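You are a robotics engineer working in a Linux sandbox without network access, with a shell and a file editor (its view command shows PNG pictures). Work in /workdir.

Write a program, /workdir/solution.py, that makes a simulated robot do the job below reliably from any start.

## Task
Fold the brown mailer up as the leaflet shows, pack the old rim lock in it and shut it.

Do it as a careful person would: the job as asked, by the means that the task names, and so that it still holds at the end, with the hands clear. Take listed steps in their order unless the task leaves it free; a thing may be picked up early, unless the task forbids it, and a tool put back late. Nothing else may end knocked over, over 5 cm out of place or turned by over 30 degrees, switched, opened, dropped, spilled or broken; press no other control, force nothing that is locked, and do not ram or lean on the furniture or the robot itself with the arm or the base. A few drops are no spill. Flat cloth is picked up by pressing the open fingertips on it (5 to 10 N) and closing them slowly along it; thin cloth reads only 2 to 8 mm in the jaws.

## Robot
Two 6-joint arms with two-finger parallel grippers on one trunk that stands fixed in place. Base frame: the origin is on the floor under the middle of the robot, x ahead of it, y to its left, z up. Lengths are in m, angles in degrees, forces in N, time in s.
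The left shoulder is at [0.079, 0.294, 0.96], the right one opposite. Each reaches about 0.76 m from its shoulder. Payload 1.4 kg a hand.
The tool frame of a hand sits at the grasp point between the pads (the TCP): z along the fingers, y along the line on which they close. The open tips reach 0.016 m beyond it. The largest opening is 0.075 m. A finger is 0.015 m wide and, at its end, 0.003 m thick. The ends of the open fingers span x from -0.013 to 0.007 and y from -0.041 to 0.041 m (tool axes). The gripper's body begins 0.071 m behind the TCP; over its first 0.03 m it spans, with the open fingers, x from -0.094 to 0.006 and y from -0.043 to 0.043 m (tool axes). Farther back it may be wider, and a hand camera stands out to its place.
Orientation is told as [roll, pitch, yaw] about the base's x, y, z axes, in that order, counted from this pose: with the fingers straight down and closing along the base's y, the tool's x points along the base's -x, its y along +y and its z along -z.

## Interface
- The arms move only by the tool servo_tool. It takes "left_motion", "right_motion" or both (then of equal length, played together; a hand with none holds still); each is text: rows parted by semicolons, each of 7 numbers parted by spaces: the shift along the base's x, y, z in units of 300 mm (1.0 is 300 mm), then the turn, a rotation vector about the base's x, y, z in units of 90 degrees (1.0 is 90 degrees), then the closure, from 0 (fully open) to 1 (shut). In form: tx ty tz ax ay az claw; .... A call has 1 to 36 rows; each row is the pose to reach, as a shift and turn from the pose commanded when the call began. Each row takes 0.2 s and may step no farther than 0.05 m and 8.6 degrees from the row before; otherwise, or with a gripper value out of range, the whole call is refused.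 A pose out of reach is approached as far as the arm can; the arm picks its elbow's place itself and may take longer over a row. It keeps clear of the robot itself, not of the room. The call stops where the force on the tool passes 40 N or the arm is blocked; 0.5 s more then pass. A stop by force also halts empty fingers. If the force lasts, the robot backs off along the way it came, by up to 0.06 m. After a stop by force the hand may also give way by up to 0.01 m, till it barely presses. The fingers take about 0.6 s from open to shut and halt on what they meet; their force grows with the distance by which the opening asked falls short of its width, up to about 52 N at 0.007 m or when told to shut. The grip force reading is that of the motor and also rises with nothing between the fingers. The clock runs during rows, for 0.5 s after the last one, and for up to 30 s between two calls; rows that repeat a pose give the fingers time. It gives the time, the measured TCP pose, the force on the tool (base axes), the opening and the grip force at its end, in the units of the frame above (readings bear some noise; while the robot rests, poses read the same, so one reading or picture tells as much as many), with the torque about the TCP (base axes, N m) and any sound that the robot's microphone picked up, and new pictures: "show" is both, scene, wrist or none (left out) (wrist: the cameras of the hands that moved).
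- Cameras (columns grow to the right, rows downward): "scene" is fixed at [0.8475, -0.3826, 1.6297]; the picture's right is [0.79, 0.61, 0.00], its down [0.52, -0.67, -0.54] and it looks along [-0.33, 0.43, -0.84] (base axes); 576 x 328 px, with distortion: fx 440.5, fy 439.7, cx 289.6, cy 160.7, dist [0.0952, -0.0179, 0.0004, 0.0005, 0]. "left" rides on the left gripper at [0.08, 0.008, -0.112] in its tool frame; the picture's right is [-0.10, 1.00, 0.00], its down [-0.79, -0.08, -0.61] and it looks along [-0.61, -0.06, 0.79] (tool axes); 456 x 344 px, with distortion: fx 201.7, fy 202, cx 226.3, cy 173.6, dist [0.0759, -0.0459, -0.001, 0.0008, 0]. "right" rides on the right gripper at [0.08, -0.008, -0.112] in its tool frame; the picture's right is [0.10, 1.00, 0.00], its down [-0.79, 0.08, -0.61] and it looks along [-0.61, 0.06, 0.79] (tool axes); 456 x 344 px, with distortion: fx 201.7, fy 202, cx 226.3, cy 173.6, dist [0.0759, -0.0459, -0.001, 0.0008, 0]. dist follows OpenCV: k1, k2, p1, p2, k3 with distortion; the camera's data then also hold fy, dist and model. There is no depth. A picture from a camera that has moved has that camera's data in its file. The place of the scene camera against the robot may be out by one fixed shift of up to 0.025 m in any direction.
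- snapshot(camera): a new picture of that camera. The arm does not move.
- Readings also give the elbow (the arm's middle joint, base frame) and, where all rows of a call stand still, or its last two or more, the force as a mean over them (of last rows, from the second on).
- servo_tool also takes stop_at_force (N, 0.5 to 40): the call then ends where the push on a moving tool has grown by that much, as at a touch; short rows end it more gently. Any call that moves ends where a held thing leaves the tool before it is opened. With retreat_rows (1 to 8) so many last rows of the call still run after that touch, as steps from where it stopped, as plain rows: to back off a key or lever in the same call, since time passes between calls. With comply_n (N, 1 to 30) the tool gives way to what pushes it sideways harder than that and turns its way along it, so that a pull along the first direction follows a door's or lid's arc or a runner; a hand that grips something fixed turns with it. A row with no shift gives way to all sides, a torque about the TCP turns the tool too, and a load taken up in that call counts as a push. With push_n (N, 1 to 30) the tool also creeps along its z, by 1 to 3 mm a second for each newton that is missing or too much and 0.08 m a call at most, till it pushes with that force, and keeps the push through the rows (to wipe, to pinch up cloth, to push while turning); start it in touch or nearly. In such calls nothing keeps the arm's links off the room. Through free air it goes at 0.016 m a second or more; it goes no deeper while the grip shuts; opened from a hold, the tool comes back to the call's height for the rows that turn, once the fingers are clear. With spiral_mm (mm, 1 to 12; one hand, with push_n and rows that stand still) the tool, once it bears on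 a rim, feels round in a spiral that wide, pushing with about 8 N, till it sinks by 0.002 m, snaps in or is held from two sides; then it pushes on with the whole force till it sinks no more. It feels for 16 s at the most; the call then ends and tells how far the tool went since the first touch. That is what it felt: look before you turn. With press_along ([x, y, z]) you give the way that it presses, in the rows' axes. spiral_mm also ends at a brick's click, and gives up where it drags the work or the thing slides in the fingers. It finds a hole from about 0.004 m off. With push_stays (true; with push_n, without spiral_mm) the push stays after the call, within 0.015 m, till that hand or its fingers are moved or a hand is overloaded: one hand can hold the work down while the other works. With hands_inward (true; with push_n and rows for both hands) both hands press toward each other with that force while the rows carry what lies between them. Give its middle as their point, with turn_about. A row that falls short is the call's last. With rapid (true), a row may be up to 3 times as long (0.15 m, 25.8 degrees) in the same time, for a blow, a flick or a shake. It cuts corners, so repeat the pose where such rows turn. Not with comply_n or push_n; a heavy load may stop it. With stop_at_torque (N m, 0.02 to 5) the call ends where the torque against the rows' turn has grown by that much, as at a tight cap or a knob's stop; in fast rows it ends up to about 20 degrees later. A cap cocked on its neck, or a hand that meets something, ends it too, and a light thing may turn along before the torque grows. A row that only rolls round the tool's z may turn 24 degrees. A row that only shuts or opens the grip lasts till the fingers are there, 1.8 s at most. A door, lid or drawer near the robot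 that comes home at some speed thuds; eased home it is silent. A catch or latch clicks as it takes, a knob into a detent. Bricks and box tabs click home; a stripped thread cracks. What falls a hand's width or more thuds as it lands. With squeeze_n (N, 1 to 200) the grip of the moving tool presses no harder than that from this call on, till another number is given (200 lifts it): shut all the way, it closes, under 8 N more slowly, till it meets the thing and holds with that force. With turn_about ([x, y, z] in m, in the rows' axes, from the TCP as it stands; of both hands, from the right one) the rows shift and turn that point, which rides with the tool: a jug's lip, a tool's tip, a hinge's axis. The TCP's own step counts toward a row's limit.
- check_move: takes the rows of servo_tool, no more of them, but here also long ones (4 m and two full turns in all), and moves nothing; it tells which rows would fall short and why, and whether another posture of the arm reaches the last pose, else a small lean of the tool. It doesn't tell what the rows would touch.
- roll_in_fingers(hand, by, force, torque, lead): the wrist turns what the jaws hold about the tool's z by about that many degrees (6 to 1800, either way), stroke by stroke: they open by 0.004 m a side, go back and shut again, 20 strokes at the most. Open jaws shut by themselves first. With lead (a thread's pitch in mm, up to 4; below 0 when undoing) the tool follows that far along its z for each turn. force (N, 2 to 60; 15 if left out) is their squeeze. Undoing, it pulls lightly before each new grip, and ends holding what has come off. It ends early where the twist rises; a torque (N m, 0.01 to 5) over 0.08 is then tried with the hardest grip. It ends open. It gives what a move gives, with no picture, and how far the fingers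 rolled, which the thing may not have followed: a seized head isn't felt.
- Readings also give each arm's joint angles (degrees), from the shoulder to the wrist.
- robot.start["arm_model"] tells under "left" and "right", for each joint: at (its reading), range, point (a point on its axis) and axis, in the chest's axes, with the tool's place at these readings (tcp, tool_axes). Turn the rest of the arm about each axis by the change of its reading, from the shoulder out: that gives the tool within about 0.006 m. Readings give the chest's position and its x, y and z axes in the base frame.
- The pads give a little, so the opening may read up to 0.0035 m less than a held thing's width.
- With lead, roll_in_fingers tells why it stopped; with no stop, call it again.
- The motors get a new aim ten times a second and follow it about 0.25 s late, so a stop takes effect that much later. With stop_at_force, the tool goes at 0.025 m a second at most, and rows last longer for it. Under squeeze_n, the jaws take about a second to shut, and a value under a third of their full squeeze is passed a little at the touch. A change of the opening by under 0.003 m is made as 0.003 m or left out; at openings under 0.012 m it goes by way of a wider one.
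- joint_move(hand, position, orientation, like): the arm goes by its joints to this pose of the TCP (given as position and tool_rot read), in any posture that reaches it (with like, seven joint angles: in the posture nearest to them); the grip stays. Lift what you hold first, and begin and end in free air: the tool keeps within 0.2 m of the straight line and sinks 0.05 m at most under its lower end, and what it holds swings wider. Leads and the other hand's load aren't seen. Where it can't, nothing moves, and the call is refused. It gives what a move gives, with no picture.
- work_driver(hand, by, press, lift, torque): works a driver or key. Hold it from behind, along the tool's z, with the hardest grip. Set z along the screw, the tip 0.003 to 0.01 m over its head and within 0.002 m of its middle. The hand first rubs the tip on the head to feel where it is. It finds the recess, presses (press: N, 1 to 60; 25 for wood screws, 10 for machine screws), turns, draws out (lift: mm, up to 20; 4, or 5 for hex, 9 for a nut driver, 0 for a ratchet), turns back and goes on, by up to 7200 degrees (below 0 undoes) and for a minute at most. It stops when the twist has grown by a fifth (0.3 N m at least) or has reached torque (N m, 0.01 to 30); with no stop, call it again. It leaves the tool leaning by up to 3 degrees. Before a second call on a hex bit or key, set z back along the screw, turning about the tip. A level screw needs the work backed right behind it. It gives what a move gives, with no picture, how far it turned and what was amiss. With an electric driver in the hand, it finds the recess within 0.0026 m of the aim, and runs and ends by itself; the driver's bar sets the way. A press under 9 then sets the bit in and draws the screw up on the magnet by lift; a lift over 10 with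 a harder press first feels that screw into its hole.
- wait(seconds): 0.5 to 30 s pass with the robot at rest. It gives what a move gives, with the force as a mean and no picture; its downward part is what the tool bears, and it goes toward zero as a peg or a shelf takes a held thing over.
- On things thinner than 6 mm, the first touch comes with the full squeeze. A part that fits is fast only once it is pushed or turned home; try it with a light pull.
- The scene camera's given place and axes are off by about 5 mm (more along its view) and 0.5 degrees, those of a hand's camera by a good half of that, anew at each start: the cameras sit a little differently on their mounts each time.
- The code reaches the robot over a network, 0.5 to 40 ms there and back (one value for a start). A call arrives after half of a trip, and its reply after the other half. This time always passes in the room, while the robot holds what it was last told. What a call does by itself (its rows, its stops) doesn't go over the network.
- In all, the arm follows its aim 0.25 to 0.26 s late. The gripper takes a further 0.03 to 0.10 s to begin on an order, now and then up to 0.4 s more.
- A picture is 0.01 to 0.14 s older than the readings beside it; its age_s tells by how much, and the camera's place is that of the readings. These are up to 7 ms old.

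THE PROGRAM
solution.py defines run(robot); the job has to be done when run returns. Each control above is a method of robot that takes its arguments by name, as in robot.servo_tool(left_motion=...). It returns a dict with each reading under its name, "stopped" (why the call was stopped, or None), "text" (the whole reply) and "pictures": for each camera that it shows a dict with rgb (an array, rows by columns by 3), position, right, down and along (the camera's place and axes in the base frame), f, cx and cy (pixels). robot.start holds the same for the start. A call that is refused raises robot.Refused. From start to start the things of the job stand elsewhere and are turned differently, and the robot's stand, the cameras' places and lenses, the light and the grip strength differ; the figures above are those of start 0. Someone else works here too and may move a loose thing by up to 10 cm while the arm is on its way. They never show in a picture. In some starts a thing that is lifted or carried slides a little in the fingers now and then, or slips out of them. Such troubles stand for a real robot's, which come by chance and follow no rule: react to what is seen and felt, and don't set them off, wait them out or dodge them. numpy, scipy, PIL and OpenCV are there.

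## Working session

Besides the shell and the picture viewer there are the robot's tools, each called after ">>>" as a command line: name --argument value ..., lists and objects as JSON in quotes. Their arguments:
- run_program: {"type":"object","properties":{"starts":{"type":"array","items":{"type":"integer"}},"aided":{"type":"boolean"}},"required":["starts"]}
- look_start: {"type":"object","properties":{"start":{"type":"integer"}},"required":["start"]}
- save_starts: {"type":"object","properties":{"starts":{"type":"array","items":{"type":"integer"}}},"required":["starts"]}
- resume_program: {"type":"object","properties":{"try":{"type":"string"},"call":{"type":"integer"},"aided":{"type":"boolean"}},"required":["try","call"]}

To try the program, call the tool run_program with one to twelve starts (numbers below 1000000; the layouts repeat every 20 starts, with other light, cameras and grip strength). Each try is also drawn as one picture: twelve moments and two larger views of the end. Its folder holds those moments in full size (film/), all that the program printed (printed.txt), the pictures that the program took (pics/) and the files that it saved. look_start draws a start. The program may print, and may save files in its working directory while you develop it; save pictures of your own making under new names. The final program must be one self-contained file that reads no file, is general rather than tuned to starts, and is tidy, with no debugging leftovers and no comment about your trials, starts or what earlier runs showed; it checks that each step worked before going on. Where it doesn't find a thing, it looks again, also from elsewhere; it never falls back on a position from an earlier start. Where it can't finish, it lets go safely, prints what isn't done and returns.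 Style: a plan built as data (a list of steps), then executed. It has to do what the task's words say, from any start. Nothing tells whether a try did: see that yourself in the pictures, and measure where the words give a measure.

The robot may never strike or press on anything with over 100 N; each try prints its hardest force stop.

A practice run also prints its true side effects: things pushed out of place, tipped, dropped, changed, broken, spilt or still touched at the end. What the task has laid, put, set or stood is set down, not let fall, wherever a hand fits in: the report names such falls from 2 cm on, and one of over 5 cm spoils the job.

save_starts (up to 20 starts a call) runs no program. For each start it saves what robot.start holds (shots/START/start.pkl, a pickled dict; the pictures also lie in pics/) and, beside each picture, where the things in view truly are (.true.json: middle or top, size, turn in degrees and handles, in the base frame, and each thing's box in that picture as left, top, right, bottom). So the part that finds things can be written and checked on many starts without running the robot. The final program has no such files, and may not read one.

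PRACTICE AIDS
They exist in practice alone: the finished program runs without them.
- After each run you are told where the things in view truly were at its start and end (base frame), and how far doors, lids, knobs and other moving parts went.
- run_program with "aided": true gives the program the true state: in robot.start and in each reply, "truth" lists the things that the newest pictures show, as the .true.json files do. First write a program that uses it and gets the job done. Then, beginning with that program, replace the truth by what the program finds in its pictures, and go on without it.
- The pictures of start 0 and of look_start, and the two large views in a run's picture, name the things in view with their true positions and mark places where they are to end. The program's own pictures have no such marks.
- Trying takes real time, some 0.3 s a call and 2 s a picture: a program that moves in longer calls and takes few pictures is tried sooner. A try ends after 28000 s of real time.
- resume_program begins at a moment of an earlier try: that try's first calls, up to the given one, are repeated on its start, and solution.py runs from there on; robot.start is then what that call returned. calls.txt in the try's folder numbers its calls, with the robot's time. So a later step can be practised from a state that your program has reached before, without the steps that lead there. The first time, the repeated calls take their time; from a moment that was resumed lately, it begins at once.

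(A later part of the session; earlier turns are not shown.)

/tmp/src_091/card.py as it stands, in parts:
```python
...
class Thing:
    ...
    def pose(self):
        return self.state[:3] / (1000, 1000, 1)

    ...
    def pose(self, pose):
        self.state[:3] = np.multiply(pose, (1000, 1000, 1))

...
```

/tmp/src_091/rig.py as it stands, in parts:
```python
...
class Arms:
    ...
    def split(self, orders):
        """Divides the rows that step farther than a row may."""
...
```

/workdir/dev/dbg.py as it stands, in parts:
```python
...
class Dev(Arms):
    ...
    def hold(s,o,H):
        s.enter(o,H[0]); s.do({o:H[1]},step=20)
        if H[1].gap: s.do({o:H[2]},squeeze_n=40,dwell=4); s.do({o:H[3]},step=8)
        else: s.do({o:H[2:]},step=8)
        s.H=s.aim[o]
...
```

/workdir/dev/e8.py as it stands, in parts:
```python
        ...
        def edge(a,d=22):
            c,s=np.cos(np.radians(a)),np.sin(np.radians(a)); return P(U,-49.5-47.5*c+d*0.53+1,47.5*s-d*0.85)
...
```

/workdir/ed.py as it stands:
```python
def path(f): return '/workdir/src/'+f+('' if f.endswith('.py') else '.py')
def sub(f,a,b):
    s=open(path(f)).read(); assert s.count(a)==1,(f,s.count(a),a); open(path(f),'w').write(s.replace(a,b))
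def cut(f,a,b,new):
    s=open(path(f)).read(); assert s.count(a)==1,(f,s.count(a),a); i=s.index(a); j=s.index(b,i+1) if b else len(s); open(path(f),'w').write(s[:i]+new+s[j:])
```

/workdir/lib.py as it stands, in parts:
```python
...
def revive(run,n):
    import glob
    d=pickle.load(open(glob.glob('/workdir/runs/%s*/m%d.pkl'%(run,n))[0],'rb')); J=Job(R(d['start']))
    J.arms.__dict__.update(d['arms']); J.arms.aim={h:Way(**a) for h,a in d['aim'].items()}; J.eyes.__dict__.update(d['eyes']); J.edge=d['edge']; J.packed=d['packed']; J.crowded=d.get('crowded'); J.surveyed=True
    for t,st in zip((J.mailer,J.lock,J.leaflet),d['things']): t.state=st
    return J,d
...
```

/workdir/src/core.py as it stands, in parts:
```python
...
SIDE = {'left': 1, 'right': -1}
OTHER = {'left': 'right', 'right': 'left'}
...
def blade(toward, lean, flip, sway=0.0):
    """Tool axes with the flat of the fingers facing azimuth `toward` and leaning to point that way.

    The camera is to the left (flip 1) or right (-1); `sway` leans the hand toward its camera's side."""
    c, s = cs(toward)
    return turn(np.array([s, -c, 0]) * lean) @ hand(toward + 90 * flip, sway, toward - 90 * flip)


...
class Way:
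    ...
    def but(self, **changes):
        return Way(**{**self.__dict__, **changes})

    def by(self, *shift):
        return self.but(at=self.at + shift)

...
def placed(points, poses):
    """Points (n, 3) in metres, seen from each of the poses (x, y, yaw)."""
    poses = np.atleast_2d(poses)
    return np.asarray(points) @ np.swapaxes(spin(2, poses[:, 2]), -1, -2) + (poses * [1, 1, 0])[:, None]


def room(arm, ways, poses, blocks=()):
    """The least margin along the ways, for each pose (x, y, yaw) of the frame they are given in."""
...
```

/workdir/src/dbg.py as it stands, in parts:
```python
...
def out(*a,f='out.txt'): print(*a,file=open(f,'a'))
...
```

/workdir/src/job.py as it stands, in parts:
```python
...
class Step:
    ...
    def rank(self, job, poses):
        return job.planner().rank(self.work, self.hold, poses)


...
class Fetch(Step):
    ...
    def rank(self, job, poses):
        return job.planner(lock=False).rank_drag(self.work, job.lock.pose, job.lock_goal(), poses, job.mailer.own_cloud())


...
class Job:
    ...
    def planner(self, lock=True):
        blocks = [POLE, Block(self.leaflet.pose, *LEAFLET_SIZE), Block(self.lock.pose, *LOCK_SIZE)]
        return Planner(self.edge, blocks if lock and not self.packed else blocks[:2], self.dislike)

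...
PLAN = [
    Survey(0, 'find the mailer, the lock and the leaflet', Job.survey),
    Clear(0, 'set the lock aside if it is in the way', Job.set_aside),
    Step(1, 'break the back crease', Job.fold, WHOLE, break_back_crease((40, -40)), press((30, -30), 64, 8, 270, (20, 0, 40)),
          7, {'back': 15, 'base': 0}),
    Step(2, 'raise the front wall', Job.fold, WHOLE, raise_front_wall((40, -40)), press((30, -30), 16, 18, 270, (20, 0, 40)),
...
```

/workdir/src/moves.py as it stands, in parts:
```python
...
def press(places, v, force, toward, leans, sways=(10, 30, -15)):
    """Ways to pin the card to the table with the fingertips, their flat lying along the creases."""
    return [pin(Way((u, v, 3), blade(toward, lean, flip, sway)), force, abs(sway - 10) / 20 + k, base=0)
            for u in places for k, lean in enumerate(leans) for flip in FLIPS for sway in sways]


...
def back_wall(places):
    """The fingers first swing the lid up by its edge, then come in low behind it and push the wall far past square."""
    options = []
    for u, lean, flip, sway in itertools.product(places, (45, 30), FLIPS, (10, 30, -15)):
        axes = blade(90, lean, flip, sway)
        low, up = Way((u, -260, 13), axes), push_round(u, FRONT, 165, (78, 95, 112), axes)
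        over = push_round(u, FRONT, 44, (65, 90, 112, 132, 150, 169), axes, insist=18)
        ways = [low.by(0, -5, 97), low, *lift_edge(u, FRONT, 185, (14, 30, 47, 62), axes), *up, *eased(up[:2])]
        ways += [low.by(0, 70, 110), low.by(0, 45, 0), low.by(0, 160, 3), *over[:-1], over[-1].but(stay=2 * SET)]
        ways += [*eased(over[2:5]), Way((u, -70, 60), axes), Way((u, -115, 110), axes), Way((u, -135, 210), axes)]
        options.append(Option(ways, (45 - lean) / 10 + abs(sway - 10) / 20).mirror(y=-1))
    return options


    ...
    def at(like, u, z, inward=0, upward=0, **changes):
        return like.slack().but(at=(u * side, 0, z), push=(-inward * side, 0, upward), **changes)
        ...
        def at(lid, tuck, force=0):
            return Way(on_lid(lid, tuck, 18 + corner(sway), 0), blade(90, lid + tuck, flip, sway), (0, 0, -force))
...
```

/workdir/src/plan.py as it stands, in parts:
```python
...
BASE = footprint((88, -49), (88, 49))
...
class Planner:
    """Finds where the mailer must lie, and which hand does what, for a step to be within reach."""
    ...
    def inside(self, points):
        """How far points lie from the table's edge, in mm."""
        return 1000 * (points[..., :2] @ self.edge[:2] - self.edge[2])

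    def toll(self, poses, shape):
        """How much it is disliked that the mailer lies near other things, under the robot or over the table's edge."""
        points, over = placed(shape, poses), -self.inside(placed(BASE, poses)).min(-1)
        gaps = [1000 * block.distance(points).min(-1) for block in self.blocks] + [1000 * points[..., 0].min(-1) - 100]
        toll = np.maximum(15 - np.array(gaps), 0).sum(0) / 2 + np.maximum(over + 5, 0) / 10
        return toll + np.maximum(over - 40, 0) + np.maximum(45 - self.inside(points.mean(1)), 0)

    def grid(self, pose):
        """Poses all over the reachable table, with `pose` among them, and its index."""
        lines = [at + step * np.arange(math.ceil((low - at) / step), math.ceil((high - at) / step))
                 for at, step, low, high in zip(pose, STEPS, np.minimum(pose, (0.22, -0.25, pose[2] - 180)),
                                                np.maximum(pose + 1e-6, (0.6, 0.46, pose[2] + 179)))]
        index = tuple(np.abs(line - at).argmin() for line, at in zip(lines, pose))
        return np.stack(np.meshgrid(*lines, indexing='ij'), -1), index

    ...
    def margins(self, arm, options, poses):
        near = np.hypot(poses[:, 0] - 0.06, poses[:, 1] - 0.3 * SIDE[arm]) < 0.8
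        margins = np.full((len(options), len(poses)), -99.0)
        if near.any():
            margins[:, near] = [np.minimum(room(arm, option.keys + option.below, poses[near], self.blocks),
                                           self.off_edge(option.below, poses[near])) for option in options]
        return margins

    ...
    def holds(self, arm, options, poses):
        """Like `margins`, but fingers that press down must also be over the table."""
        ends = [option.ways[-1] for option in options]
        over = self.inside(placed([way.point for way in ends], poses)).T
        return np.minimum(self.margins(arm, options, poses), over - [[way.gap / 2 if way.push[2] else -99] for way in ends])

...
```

View /workdir/runs/096_start81/film.png

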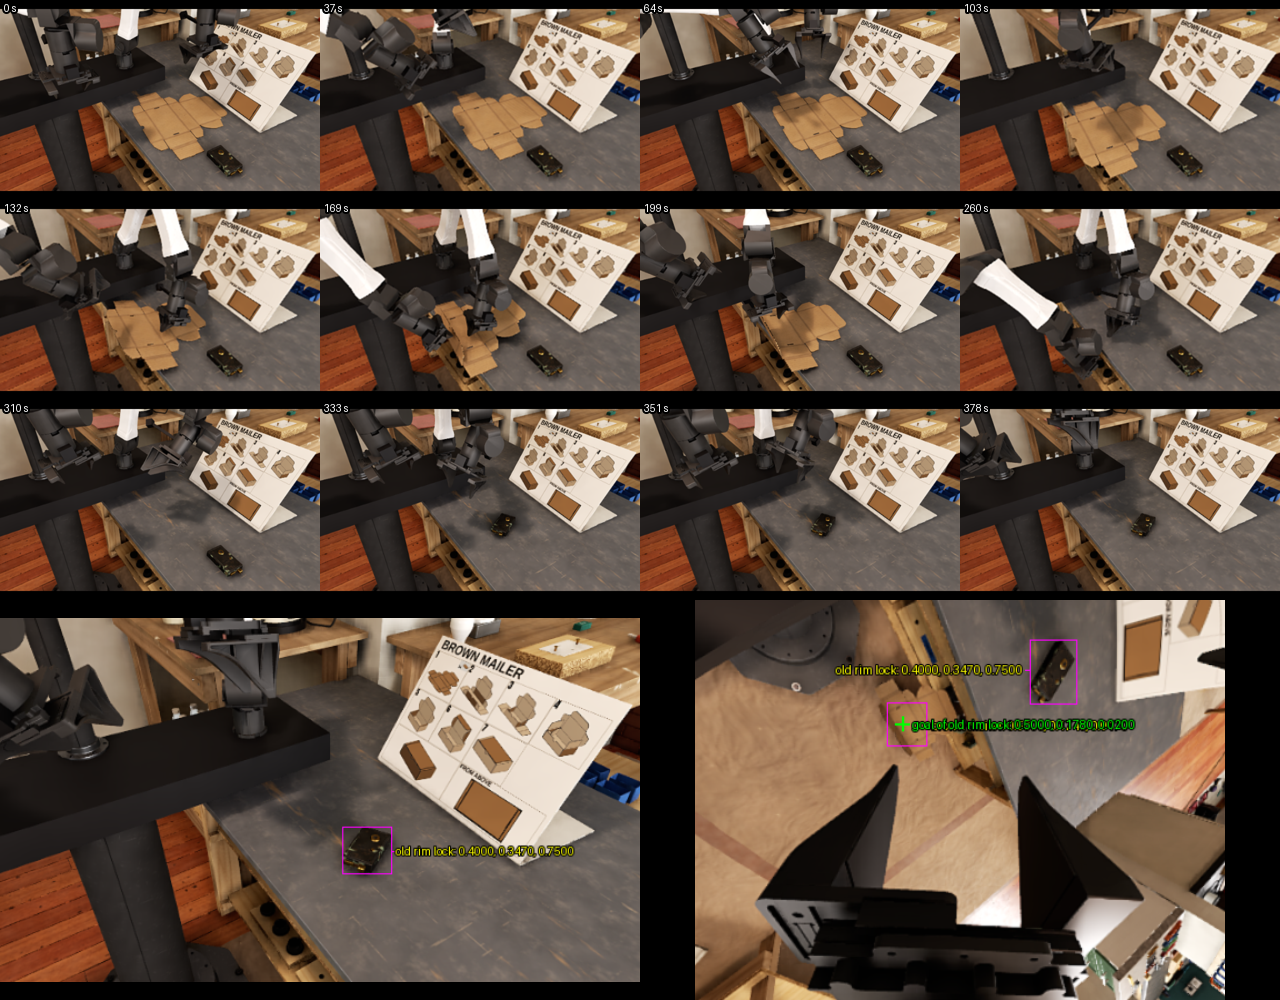

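```bash
cd /workdir; cat > a_.py <<'E'
from lib import *
for run,n in (('096_start81',107),('096_start28',173),('096_start28',142)):
    J,d=revive(run,n); P=J.planner(); step=PLAN[4]
    print(run,'edge',J.edge.round(3).tolist(),'leaf',J.leaflet.pose.round(3).tolist(),'lock',J.lock.pose.round(3).tolist(),'box',J.mailer.pose.round(3).tolist())
    poses=P.grid(J.mailer.pose)[0].reshape(-1,3); t=P.toll(poses,step.shape); poses,t=poses[t<12],t[t<12]
    for lock in (True,False):
        R_=J.planner(lock).rank(step.work,step.hold,poses)
        for k in np.argsort(-R_[:,1]+t/10)[:6]:
            h=step.hold[int(R_[k,4])].ways[-1]
            print('  ',lock,(poses[k]*[1000,1000,1]).round(),R_[k],'toll %.0f'%t[k],'hold in %.0f'%P.inside(placed([h.point],poses[k]))[0,0],'base in %.0f'%P.inside(placed(BASE,poses[k])).min())
E
python a_.py; grep -B3 " > raise the back" runs/091_start28/out.txt runs/088_start28/out.txt | cut -c1-140
```

```text
096_start81 edge [0.003, 1.0, 0.17] leaf [0.369, 0.664, -3.427] lock [0.594, 0.352, -2.262] box [0.337, 0.21, -8.061]
   True [362. 210. -23.] [ 7.7 11.4  0.   7.   2. ] toll 9 hold in 13 base in -38
   True [412. 210.   7.] [1.3 3.8 0.  7.  6. ] toll 2 hold in 20 base in -18
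   True [337. 210. -23.] [-0.3  3.2  0.   7.   4. ] toll 4 hold in 13 base in -38
   True [387. 185.  -8.] [1.6 3.1 0.  6.  6. ] toll 9 hold in 3 base in -44
   True [362. 185.  -8.] [1.5 3.  0.  6.  9. ] toll 9 hold in 3 base in -44
   True [437. 210.   7.] [0.7 3.2 0.  7.  6. ] toll 11 hold in 20 base in -18
   False [362. 210. -23.] [ 7.7 11.4  0.   7.   2. ] toll 9 hold in 13 base in -38
   False [412. 210.   7.] [1.3 3.8 0.  7.  6. ] toll 2 hold in 20 base in -18
   False [337. 210. -23.] [-0.3  3.2  0.   7.   4. ] toll 4 hold in 13 base in -38
   False [387. 185.  -8.] [1.6 3.1 0.  6.  6. ] toll 9 hold in 3 base in -44
   False [362. 185.  -8.] [1.5 3.  0.  6.  9. ] toll 9 hold in 3 base in -44
   False [437. 210.   7.] [0.7 3.2 0.  7.  6. ] toll 11 hold in 20 base in -18
096_start28 edge [-0.007, 1.0, 0.167] leaf [0.389, 0.67, -17.28] lock [0.716, 0.426, 11.147] box [0.312, 0.23, -23.222]
   True [412. 205.  22.] [6.2 7.7 0.  6.  6. ] toll 7 hold in 8 base in -42
   True [412. 205.   7.] [3.2 5.7 0.  7.  6. ] toll 3 hold in 14 base in -23
   True [387. 205.  22.] [3.7 5.2 0.  6.  6. ] toll 7 hold in 8 base in -42
   True [387. 205.   7.] [ 2.6  4.1  0.  18.   0. ] toll 3 hold in 21 base in -23
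   True [437. 205.   7.] [0.2 2.7 0.  7.  6. ] toll 3 hold in 14 base in -23
   True [437. 230.  37.] [-2.9  0.8  0.  20.   7. ] toll 4 hold in 28 base in -31
   False [412. 205.  22.] [6.2 7.7 0.  6.  6. ] toll 7 hold in 8 base in -42
   False [412. 205.   7.] [3.2 5.7 0.  7.  6. ] toll 3 hold in 14 base in -23
   False [387. 205.  22.] [3.7 5.2 0.  6.  6. ] toll 7 hold in 8 base in -42
   False [387. 205.   7.] [ 2.6  4.1  0.  18.   0. ] toll 3 hold in 21 base in -23
   False [437. 205.   7.] [0.2 2.7 0.  7.  6. ] toll 3 hold in 14 base in -23
   False [437. 230.  37.] [-2.9  0.8  0.  20.   7. ] toll 4 hold in 28 base in -31
096_start28 edge [-0.007, 1.0, 0.167] leaf [0.389, 0.67, -17.28] lock [0.549, 0.383, 72.749] box [0.312, 0.23, -23.222]
   True [412. 205.  22.] [6.2 7.7 0.  6.  6. ] toll 10 hold in 8 base in -42
   True [387. 205.  22.] [3.7 5.2 0.  6.  6. ] toll 10 hold in 8 base in -42
   True [387. 205.   7.] [ 2.6  4.1  0.  18.   0. ] toll 4 hold in 21 base in -23
   True [312. 205.   7.] [-0.9  0.6  0.   6.   0. ] toll 3 hold in 21 base in -22
   True [362. 205.  22.] [-5.4 -2.6  0.  20.   6. ] toll 7 hold in 8 base in -42
   True [287. 230. -38.] [-6.2 -3.7  0.   7.   3. ] toll 7 hold in 28 base in -32
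   False [412. 205.  22.] [6.2 7.7 0.  6.  6. ] toll 10 hold in 8 base in -42
   False [387. 205.  22.] [3.7 5.2 0.  6.  6. ] toll 10 hold in 8 base in -42
   False [387. 205.   7.] [ 2.6  4.1  0.  18.   0. ] toll 4 hold in 21 base in -23
   False [312. 205.   7.] [-0.9  0.6  0.   6.   0. ] toll 3 hold in 21 base in -22
   False [362. 205.  22.] [-5.4 -2.6  0.  20.   6. ] toll 7 hold in 8 base in -42
   False [287. 230. -38.] [-6.2 -3.7  0.   7.   3. ] toll 7 hold in 28 base in -32
runs/091_start28/out.txt-MARK 170 t277 stage 3
runs/091_start28/out.txt-   lock 176 True cov0.64 (5 5 2)
runs/091_start28/out.txt- carried left(25 -54 15) 6 to(401 204 11) miss(0 2 0)
runs/091_start28/out.txt: > raise the back wall: left m11 opt 18/6
--
runs/088_start28/out.txt-MARK 113 t186 stage 2
runs/088_start28/out.txt- > raise the front wall: right m24 opt 0/3
runs/088_start28/out.txt-MARK 150 t231 stage 3
runs/088_start28/out.txt: > raise the back wall: left m13 opt 6/2
runs/088_start28/out.txt-    161 stopped in row 5 (left hand): the arm was blocked (forearm on something outside); the comm
runs/088_start28/out.txt-TROUBLE 161 stopped in row 5 (left hand): the arm was blocked (forearm on something outside); the commanded pose is
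runs/088_start28/out.txt-MARK 171 t261 stage 3
runs/088_start28/out.txt: > raise the back wall: left m13 opt 6/2
```

```bash
cd /workdir; cat > a_.py <<'E'
from lib import *
import glob
step=PLAN[4]
def holds(self, arm, options, poses):
    ends = [option.ways[-1] for option in options]
    over = self.inside(placed([way.point for way in ends], poses)).T
    return np.minimum(self.margins(arm, options, poses), over - [[20 if way.push[2] else -99] for way in ends])
Planner.holds=holds
H=press((30,-30,70,-70,115,-115),-18,14,90,(35,))
for run,n in (('096_start81',107),('096_start28',173),('096_start69',None),('096_start73',None),('091_start72',271)):
    if n is None: n=int([l for l in open('runs/%s/out.txt'%run) if 'stage 3' in l][0].split()[1])
    J,d=revive(run,n); P=J.planner()
    print(run,'edge',J.edge.round(3).tolist(),'leaf',J.leaflet.pose.round(3).tolist())
    poses=P.grid(J.mailer.pose)[0].reshape(-1,3); t=P.toll(poses,step.shape); poses,t=poses[t<8],t[t<8]
    for hold in (step.hold,H):
        R_=J.planner(False).rank(step.work,hold,poses)
        for k in np.argsort(-R_[:,1]+t/2)[:3]:
            o=hold[int(R_[k,4])]; h=o.ways[-1]; w=step.work[int(R_[k,3])]; arm=list(SIDE)[int(R_[k,2])]
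            print('  ',len(hold),(poses[k]*[1000,1000,1]).round(),R_[k],'toll %.0f'%t[k],h.at[0],'hold in %.0f'%P.inside(placed([h.point],poses[k]))[0,0],'hm %.0f'%P.margins(OTHER[arm],[o],poses[k:k+1])[0,0],[int(room(arm,[x],poses[k],P.blocks[:2])[0]) for x in w.keys])
E
python a_.py
```

```text
096_start81 edge [0.003, 1.0, 0.17] leaf [0.369, 0.664, -3.427]
   12 [337. 210. -23.] [-0.6  3.2  0.   7.   8. ] toll 4 -30.0 hold in 37 hm 12 [46, 94, 92, 72, 53, 27, 10, 33, 64, 3, 10]
   12 [412. 210.   7.] [-2.2  0.3  0.   7.   6. ] toll 2 -30.0 hold in 20 hm 11 [39, 69, 59, 55, 51, 18, 14, 19, 94, 6, 3]
   12 [362. 210.  -8.] [-4.  -2.5  0.   6.   0. ] toll 2 30.0 hold in 20 hm -0 [7, 65, 66, 80, 42, 88, 76, 92, 17, 66, -2]
   36 [337. 210. -23.] [-0.6  3.2  0.   7.   8. ] toll 4 -30.0 hold in 37 hm 12 [46, 94, 92, 72, 53, 27, 10, 33, 64, 3, 10]
   36 [412. 210.   7.] [-2.2  0.3  0.   7.   6. ] toll 2 -30.0 hold in 20 hm 11 [39, 69, 59, 55, 51, 18, 14, 19, 94, 6, 3]
   36 [362. 210.  -8.] [-4.  -2.5  0.   6.   0. ] toll 2 30.0 hold in 20 hm -0 [7, 65, 66, 80, 42, 88, 76, 92, 17, 66, -2]
096_start28 edge [-0.007, 1.0, 0.167] leaf [0.389, 0.67, -17.28]
   12 [387. 205.   7.] [-0.5  1.   0.  18.   0. ] toll 3 30.0 hold in 21 hm 8 [40, 56, 72, 67, 27, 24, 18, 26, 56, 13, 4]
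   12 [412. 205.   7.] [-1.7  0.8  0.   7.   0. ] toll 3 30.0 hold in 21 hm 2 [47, 66, 57, 54, 54, 17, 14, 18, 93, 5, 10]
   12 [312. 205.   7.] [-0.9  0.6  0.   6.   0. ] toll 3 30.0 hold in 21 hm 12 [37, 46, 64, 58, 11, 14, 7, 17, 52, 2, 0]
   36 [437. 255.  22.] [-1.   1.5  0.   7.  18. ] toll 0 -70.0 hold in 43 hm 2 [44, 43, 48, 50, 41, 15, 15, 15, 78, 1, 6]
   36 [487. 255.  22.] [-1.7  0.8  0.  19.  30. ] toll 0 -115.0 hold in 26 hm 13 [49, 28, 38, 42, 24, 7, 8, 6, 66, 0, 24]
   36 [462. 255.  37.] [-1.4  1.1  0.   6.  19. ] toll 1 -70.0 hold in 29 hm 1 [47, 66, 96, 106, 39, 72, 76, 70, 101, 33, 9]
096_start69 edge [-0.004, 1.0, 0.119] leaf [0.251, 0.653, -0.317]
   12 [336. 174. -13.] [19.4 22.2  0.   6.   8. ] toll 2 -30.0 hold in 43 hm 29 [22, 74, 73, 87, 94, 73, 62, 77, 24, 56, 57]
   12 [386. 199. -13.] [16.4 20.1  0.   7.   8. ] toll 0 -30.0 hold in 68 hm 22 [52, 97, 96, 81, 57, 40, 28, 45, 93, 20, 22]
   12 [386. 174. -13.] [15.  18.7  0.   7.   8. ] toll 2 -30.0 hold in 43 hm 27 [77, 117, 89, 77, 84, 37, 27, 41, 104, 18, 44]
   36 [336. 174. -13.] [19.4 22.2  0.   6.   8. ] toll 2 -30.0 hold in 43 hm 29 [22, 74, 73, 87, 94, 73, 62, 77, 24, 56, 57]
   36 [436. 199.   2.] [19.4 22.2  0.   6.  32. ] toll 3 -115.0 hold in 57 hm 35 [22, 77, 76, 87, 68, 105, 107, 132, 26, 45, 28]
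   36 [386. 199. -13.] [16.4 20.1  0.   7.   8. ] toll 0 -30.0 hold in 68 hm 22 [52, 97, 96, 81, 57, 40, 28, 45, 93, 20, 22]
096_start73 edge [1.0, 0.009, 0.318] leaf [0.819, 0.289, -73.895]
   12 [421. 107.  13.] [23.5 25.   0.   6.   6. ] toll 0 -30.0 hold in 79 hm 37 [102, 77, 105, 114, 70, 80, 83, 78, 97, 32, 81]
   12 [421. 132.  -2.] [22.2 25.   0.   6.   8. ] toll 0 -30.0 hold in 74 hm 29 [53, 102, 94, 102, 126, 106, 106, 120, 47, 41, 104]
   12 [421. 132.  13.] [25. 25.  0.  0.  6.] toll 0 -30.0 hold in 79 hm 32 [86, 94, 90, 90, 85, 63, 63, 62, 101, 27, 75]
   36 [421.   7.  13.] [23.8 25.   0.  14.   0. ] toll 0 30.0 hold in 136 hm 47 [66, 92, 115, 120, 81, 112, 104, 111, 66, 31, 71]
   36 [421.   7.  -2.] [23.5 25.   0.  18.   0. ] toll 0 30.0 hold in 132 hm 40 [101, 78, 109, 119, 70, 85, 88, 83, 100, 29, 80]
   36 [421. -18.  13.] [23.8 25.   0.  14.   0. ] toll 0 30.0 hold in 136 hm 39 [80, 86, 116, 122, 81, 112, 103, 115, 79, 25, 71]
091_start72 edge [0.705, 0.709, 0.118] leaf [0.493, 0.395, -32.481]
   12 [ 459. -148. -193.] [23.5 25.   1.  21.   3. ] toll 0 30.0 hold in 100 hm 25 [93, 117, 116, 122, 122, 107, 104, 114, 75, 30, 122]
   12 [459. -98. 137.] [21.2 25.   1.  23.   4. ] toll 0 30.0 hold in 153 hm 32 [48, 51, 116, 113, 40, 106, 105, 113, 78, 36, 33]
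   12 [ 459. -123.  137.] [21.2 25.   1.  23.   4. ] toll 0 30.0 hold in 135 hm 27 [61, 60, 109, 105, 50, 106, 105, 115, 69, 40, 35]
   36 [ 359.  -23. -133.] [21.5 25.   1.  10.  19. ] toll 0 -70.0 hold in 188 hm 26 [25, 102, 115, 109, 122, 66, 50, 72, 64, 28, 62]
   36 [ 359.    2. -193.] [23.8 25.   1.  17.   3. ] toll 0 30.0 hold in 136 hm 34 [62, 94, 113, 119, 81, 112, 104, 110, 62, 32, 71]
   36 [ 359.  -23. -163.] [25. 25.  1.  3.  9.] toll 0 -30.0 hold in 153 hm 33 [42, 100, 100, 92, 122, 61, 56, 63, 61, 38, 91]
```

```bash
cd /workdir; cat > b_.py <<'E'
from ed import *
sub('moves',"""        ways = [low.by(0, -5, 97), low, *lift_edge""","""        steep = low.but(axes=blade(90, 15, flip, sway))
        ways = [steep.by(0, -5, 97), steep, *lift_edge""")
sub('plan',"[[way.gap / 2 if way.push[2] else -99] for way in ends]","[[20 if way.push[2] else -99] for way in ends]")
E
python b_.py; cat > a_.py <<'E'
from lib import *
import glob
step=PLAN[4]
H=press((30,-30,65,-65),-18,14,90,(35,44))
for o in step.work: o.keys+=[o.ways[2],o.ways[12]]
for run,n in (('096_start81',107),('096_start28',173)):
    J,d=revive(run,n); P=J.planner()
    print(run,'edge',J.edge.round(3).tolist(),'leaf',J.leaflet.pose.round(3).tolist())
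    poses=P.grid(J.mailer.pose)[0].reshape(-1,3); t=P.toll(poses,step.shape); poses,t=poses[t<8],t[t<8]
    for hold in (step.hold,H):
        R_=J.planner(False).rank(step.work,hold,poses)
        for k in np.argsort(-R_[:,1]+t/2)[:5]:
            o=hold[int(R_[k,4])]; h=o.ways[-1]; w=step.work[int(R_[k,3])]; arm=list(SIDE)[int(R_[k,2])]
            print('  ',len(hold),(poses[k]*[1000,1000,1]).round(),R_[k],'toll %.0f'%t[k],h.at[0],'hold in %.0f'%P.inside(placed([h.point],poses[k]))[0,0],[int(room(OTHER[arm],[x],poses[k],P.blocks[:2])[0]) for x in o.keys],[int(room(arm,[x],poses[k],P.blocks[:2])[0]) for x in w.keys])
print([w.at.round().tolist() for w in step.work[0].keys])
E
python a_.py
```

```text
096_start81 edge [0.003, 1.0, 0.17] leaf [0.369, 0.664, -3.427]
   12 [312. 235.  -8.] [13.5 16.3  0.   6.   2. ] toll 0 30.0 hold in 45 [28, 40, 40, 20] [64, 57, 64, 78, 16, 52, 39, 57, 16, 34, 27, 18, 16]
   12 [337. 235.  -8.] [10.  12.8  0.   6.   8. ] toll 0 -30.0 hold in 53 [63, 60, 57, 19] [60, 58, 61, 76, 16, 72, 59, 77, 12, 53, 28, 18, 16]
   12 [362. 235.  -8.] [ 4.8  7.6  0.  18.   8. ] toll 0 -30.0 hold in 53 [30, 41, 41, 18] [55, 48, 61, 76, 7, 47, 34, 52, 14, 28, 19, 9, 7]
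   12 [337. 235. -23.] [4.3 8.1 0.  7.  2. ] toll 2 30.0 hold in 38 [94, 92, 90, 9] [76, 68, 102, 79, 27, 33, 15, 41, 51, 8, 39, 29, 27]
   12 [387. 210.  -8.] [5.3 8.1 0.  6.  8. ] toll 2 -30.0 hold in 28 [28, 40, 40, 23] [50, 55, 59, 74, 43, 105, 98, 115, 8, 60, 54, 44, 43]
   48 [312. 235.  -8.] [13.5 16.3  0.   6.   2. ] toll 0 30.0 hold in 45 [28, 40, 40, 20] [64, 57, 64, 78, 16, 52, 39, 57, 16, 34, 27, 18, 16]
   48 [387. 235.  -8.] [12.  15.8  0.   7.  38. ] toll 0 -65.0 hold in 58 [36, 47, 47, 18] [65, 57, 93, 78, 15, 36, 24, 41, 90, 15, 26, 17, 15]
   48 [337. 235.  -8.] [10.  12.8  0.   6.  14. ] toll 0 -30.0 hold in 53 [63, 60, 57, 19] [60, 58, 61, 76, 16, 72, 59, 77, 12, 53, 28, 18, 16]
   48 [387. 210.  -8.] [10.1 12.9  0.  18.  38. ] toll 2 -65.0 hold in 33 [71, 74, 72, 23] [69, 71, 68, 83, 33, 61, 49, 65, 21, 43, 45, 35, 33]
   48 [362. 210.  -8.] [10.  12.8  0.   6.  38. ] toll 2 -65.0 hold in 33 [97, 50, 48, 24] [61, 65, 66, 80, 42, 88, 76, 92, 17, 66, 54, 44, 42]
096_start28 edge [-0.007, 1.0, 0.167] leaf [0.389, 0.67, -17.28]
   12 [387. 230.  22.] [11.3 12.8  0.   6.   6. ] toll 2 -30.0 hold in 33 [33, 50, 50, 19] [79, 55, 81, 81, 21, 42, 40, 43, 75, 34, 18, 23, 21]
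   12 [312. 230.  -8.] [ 8.6 11.4  0.   6.   2. ] toll 1 30.0 hold in 39 [38, 50, 49, 21] [59, 52, 66, 80, 11, 51, 38, 56, 18, 32, 22, 13, 11]
   12 [362. 230.   7.] [6.6 8.1 0.  6.  6. ] toll 0 -30.0 hold in 39 [75, 44, 44, 8] [56, 48, 92, 99, 8, 58, 50, 60, 44, 44, 19, 10, 8]
   12 [387. 230.   7.] [ 6.1  7.6  0.  18.   6. ] toll 0 -30.0 hold in 39 [94, 69, 69, 7] [69, 56, 80, 73, 21, 30, 22, 32, 47, 16, 27, 23, 21]
   12 [362. 230. -23.] [4.1 7.8 0.  7.  2. ] toll 2 30.0 hold in 32 [68, 79, 78, 9] [56, 48, 104, 96, 7, 51, 33, 58, 51, 25, 19, 9, 7]
   48 [387. 230.   7.] [11.7 15.4  0.  18.  44. ] toll 0 -65.0 hold in 35 [18, 25, 24, 24] [69, 56, 80, 73, 21, 30, 22, 32, 47, 16, 27, 23, 21]
   48 [337. 230.   7.] [10.3 13.   0.   6.  38. ] toll 0 -65.0 hold in 36 [41, 52, 49, 33] [61, 53, 89, 81, 13, 39, 30, 41, 44, 25, 23, 15, 13]
   48 [387. 230.  22.] [11.3 12.8  0.   6.  12. ] toll 2 -30.0 hold in 33 [33, 50, 50, 19] [79, 55, 81, 81, 21, 42, 40, 43, 75, 34, 18, 23, 21]
   48 [412. 230.  22.] [10.2 12.7  0.   6.  18. ] toll 2 -30.0 hold in 33 [34, 44, 43, 13] [74, 64, 98, 99, 26, 62, 60, 62, 75, 48, 35, 28, 26]
   48 [437. 255.  22.] [ 8.8 11.3  0.  18.  42. ] toll 0 -65.0 hold in 45 [29, 39, 39, 11] [77, 51, 78, 78, 16, 39, 36, 39, 73, 30, 12, 18, 16]
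[[30.0, 265.0, 110.0], [30.0, 200.0, 74.0], [30.0, 88.0, 162.0], [30.0, 47.0, 167.0], [30.0, 215.0, 13.0], [30.0, 37.0, 44.0], [30.0, 7.0, 14.0], [30.0, 44.0, 47.0], [30.0, 135.0, 210.0], [30.0, 7.0, 14.0], [30.0, 260.0, 13.0], [30.0, 219.0, 27.0], [30.0, 215.0, 13.0]]
```

```bash
cd /workdir; wc -l src/*.py; cat b.sh; cat kall.sh; ls runs | tail -12
```

```text
   114 src/card.py
   275 src/core.py
   114 src/dbg.py
   283 src/eye.py
   639 src/job.py
   265 src/moves.py
   281 src/plan.py
   149 src/rig.py
  2120 total
#!/bin/bash
# b.sh final | b.sh UPTO [state]
cd /workdir; cat src/core.py src/rig.py src/card.py src/eye.py src/plan.py src/moves.py src/job.py > solution.py
if [ "$1" != final ]; then cat src/dbg.py >> solution.py; echo "UPTO=${1:-11}; LIMIT=${LIMIT:-1500}; FINE=${FINE:-0}; COUNT=${COUNT:-99}; STAGE=${STAGE:-0}; STATES=[$([ -n "$2" ] && echo "'$(ls -d /workdir/runs/$2*)/m$3.pkl'")]" >> solution.py; fi
python -m py_compile solution.py
export OMP_NUM_THREADS=1 OPENBLAS_NUM_THREADS=1; python kin.py 0 1 2 3 4 5 6 7 8 9 > /tmp/k0.txt 2>&1 & python kin.py 10 11 12 13 14 15 16 17 18 19 > /tmp/k1.txt 2>&1; wait; cat /tmp/k0.txt /tmp/k1.txt | sed 's/calls.*//'
092_start72
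093_start72
094_start72
095_start72
096_start28
096_start69
096_start71
096_start73
096_start81
096_start83
096_start84
096_start85
```

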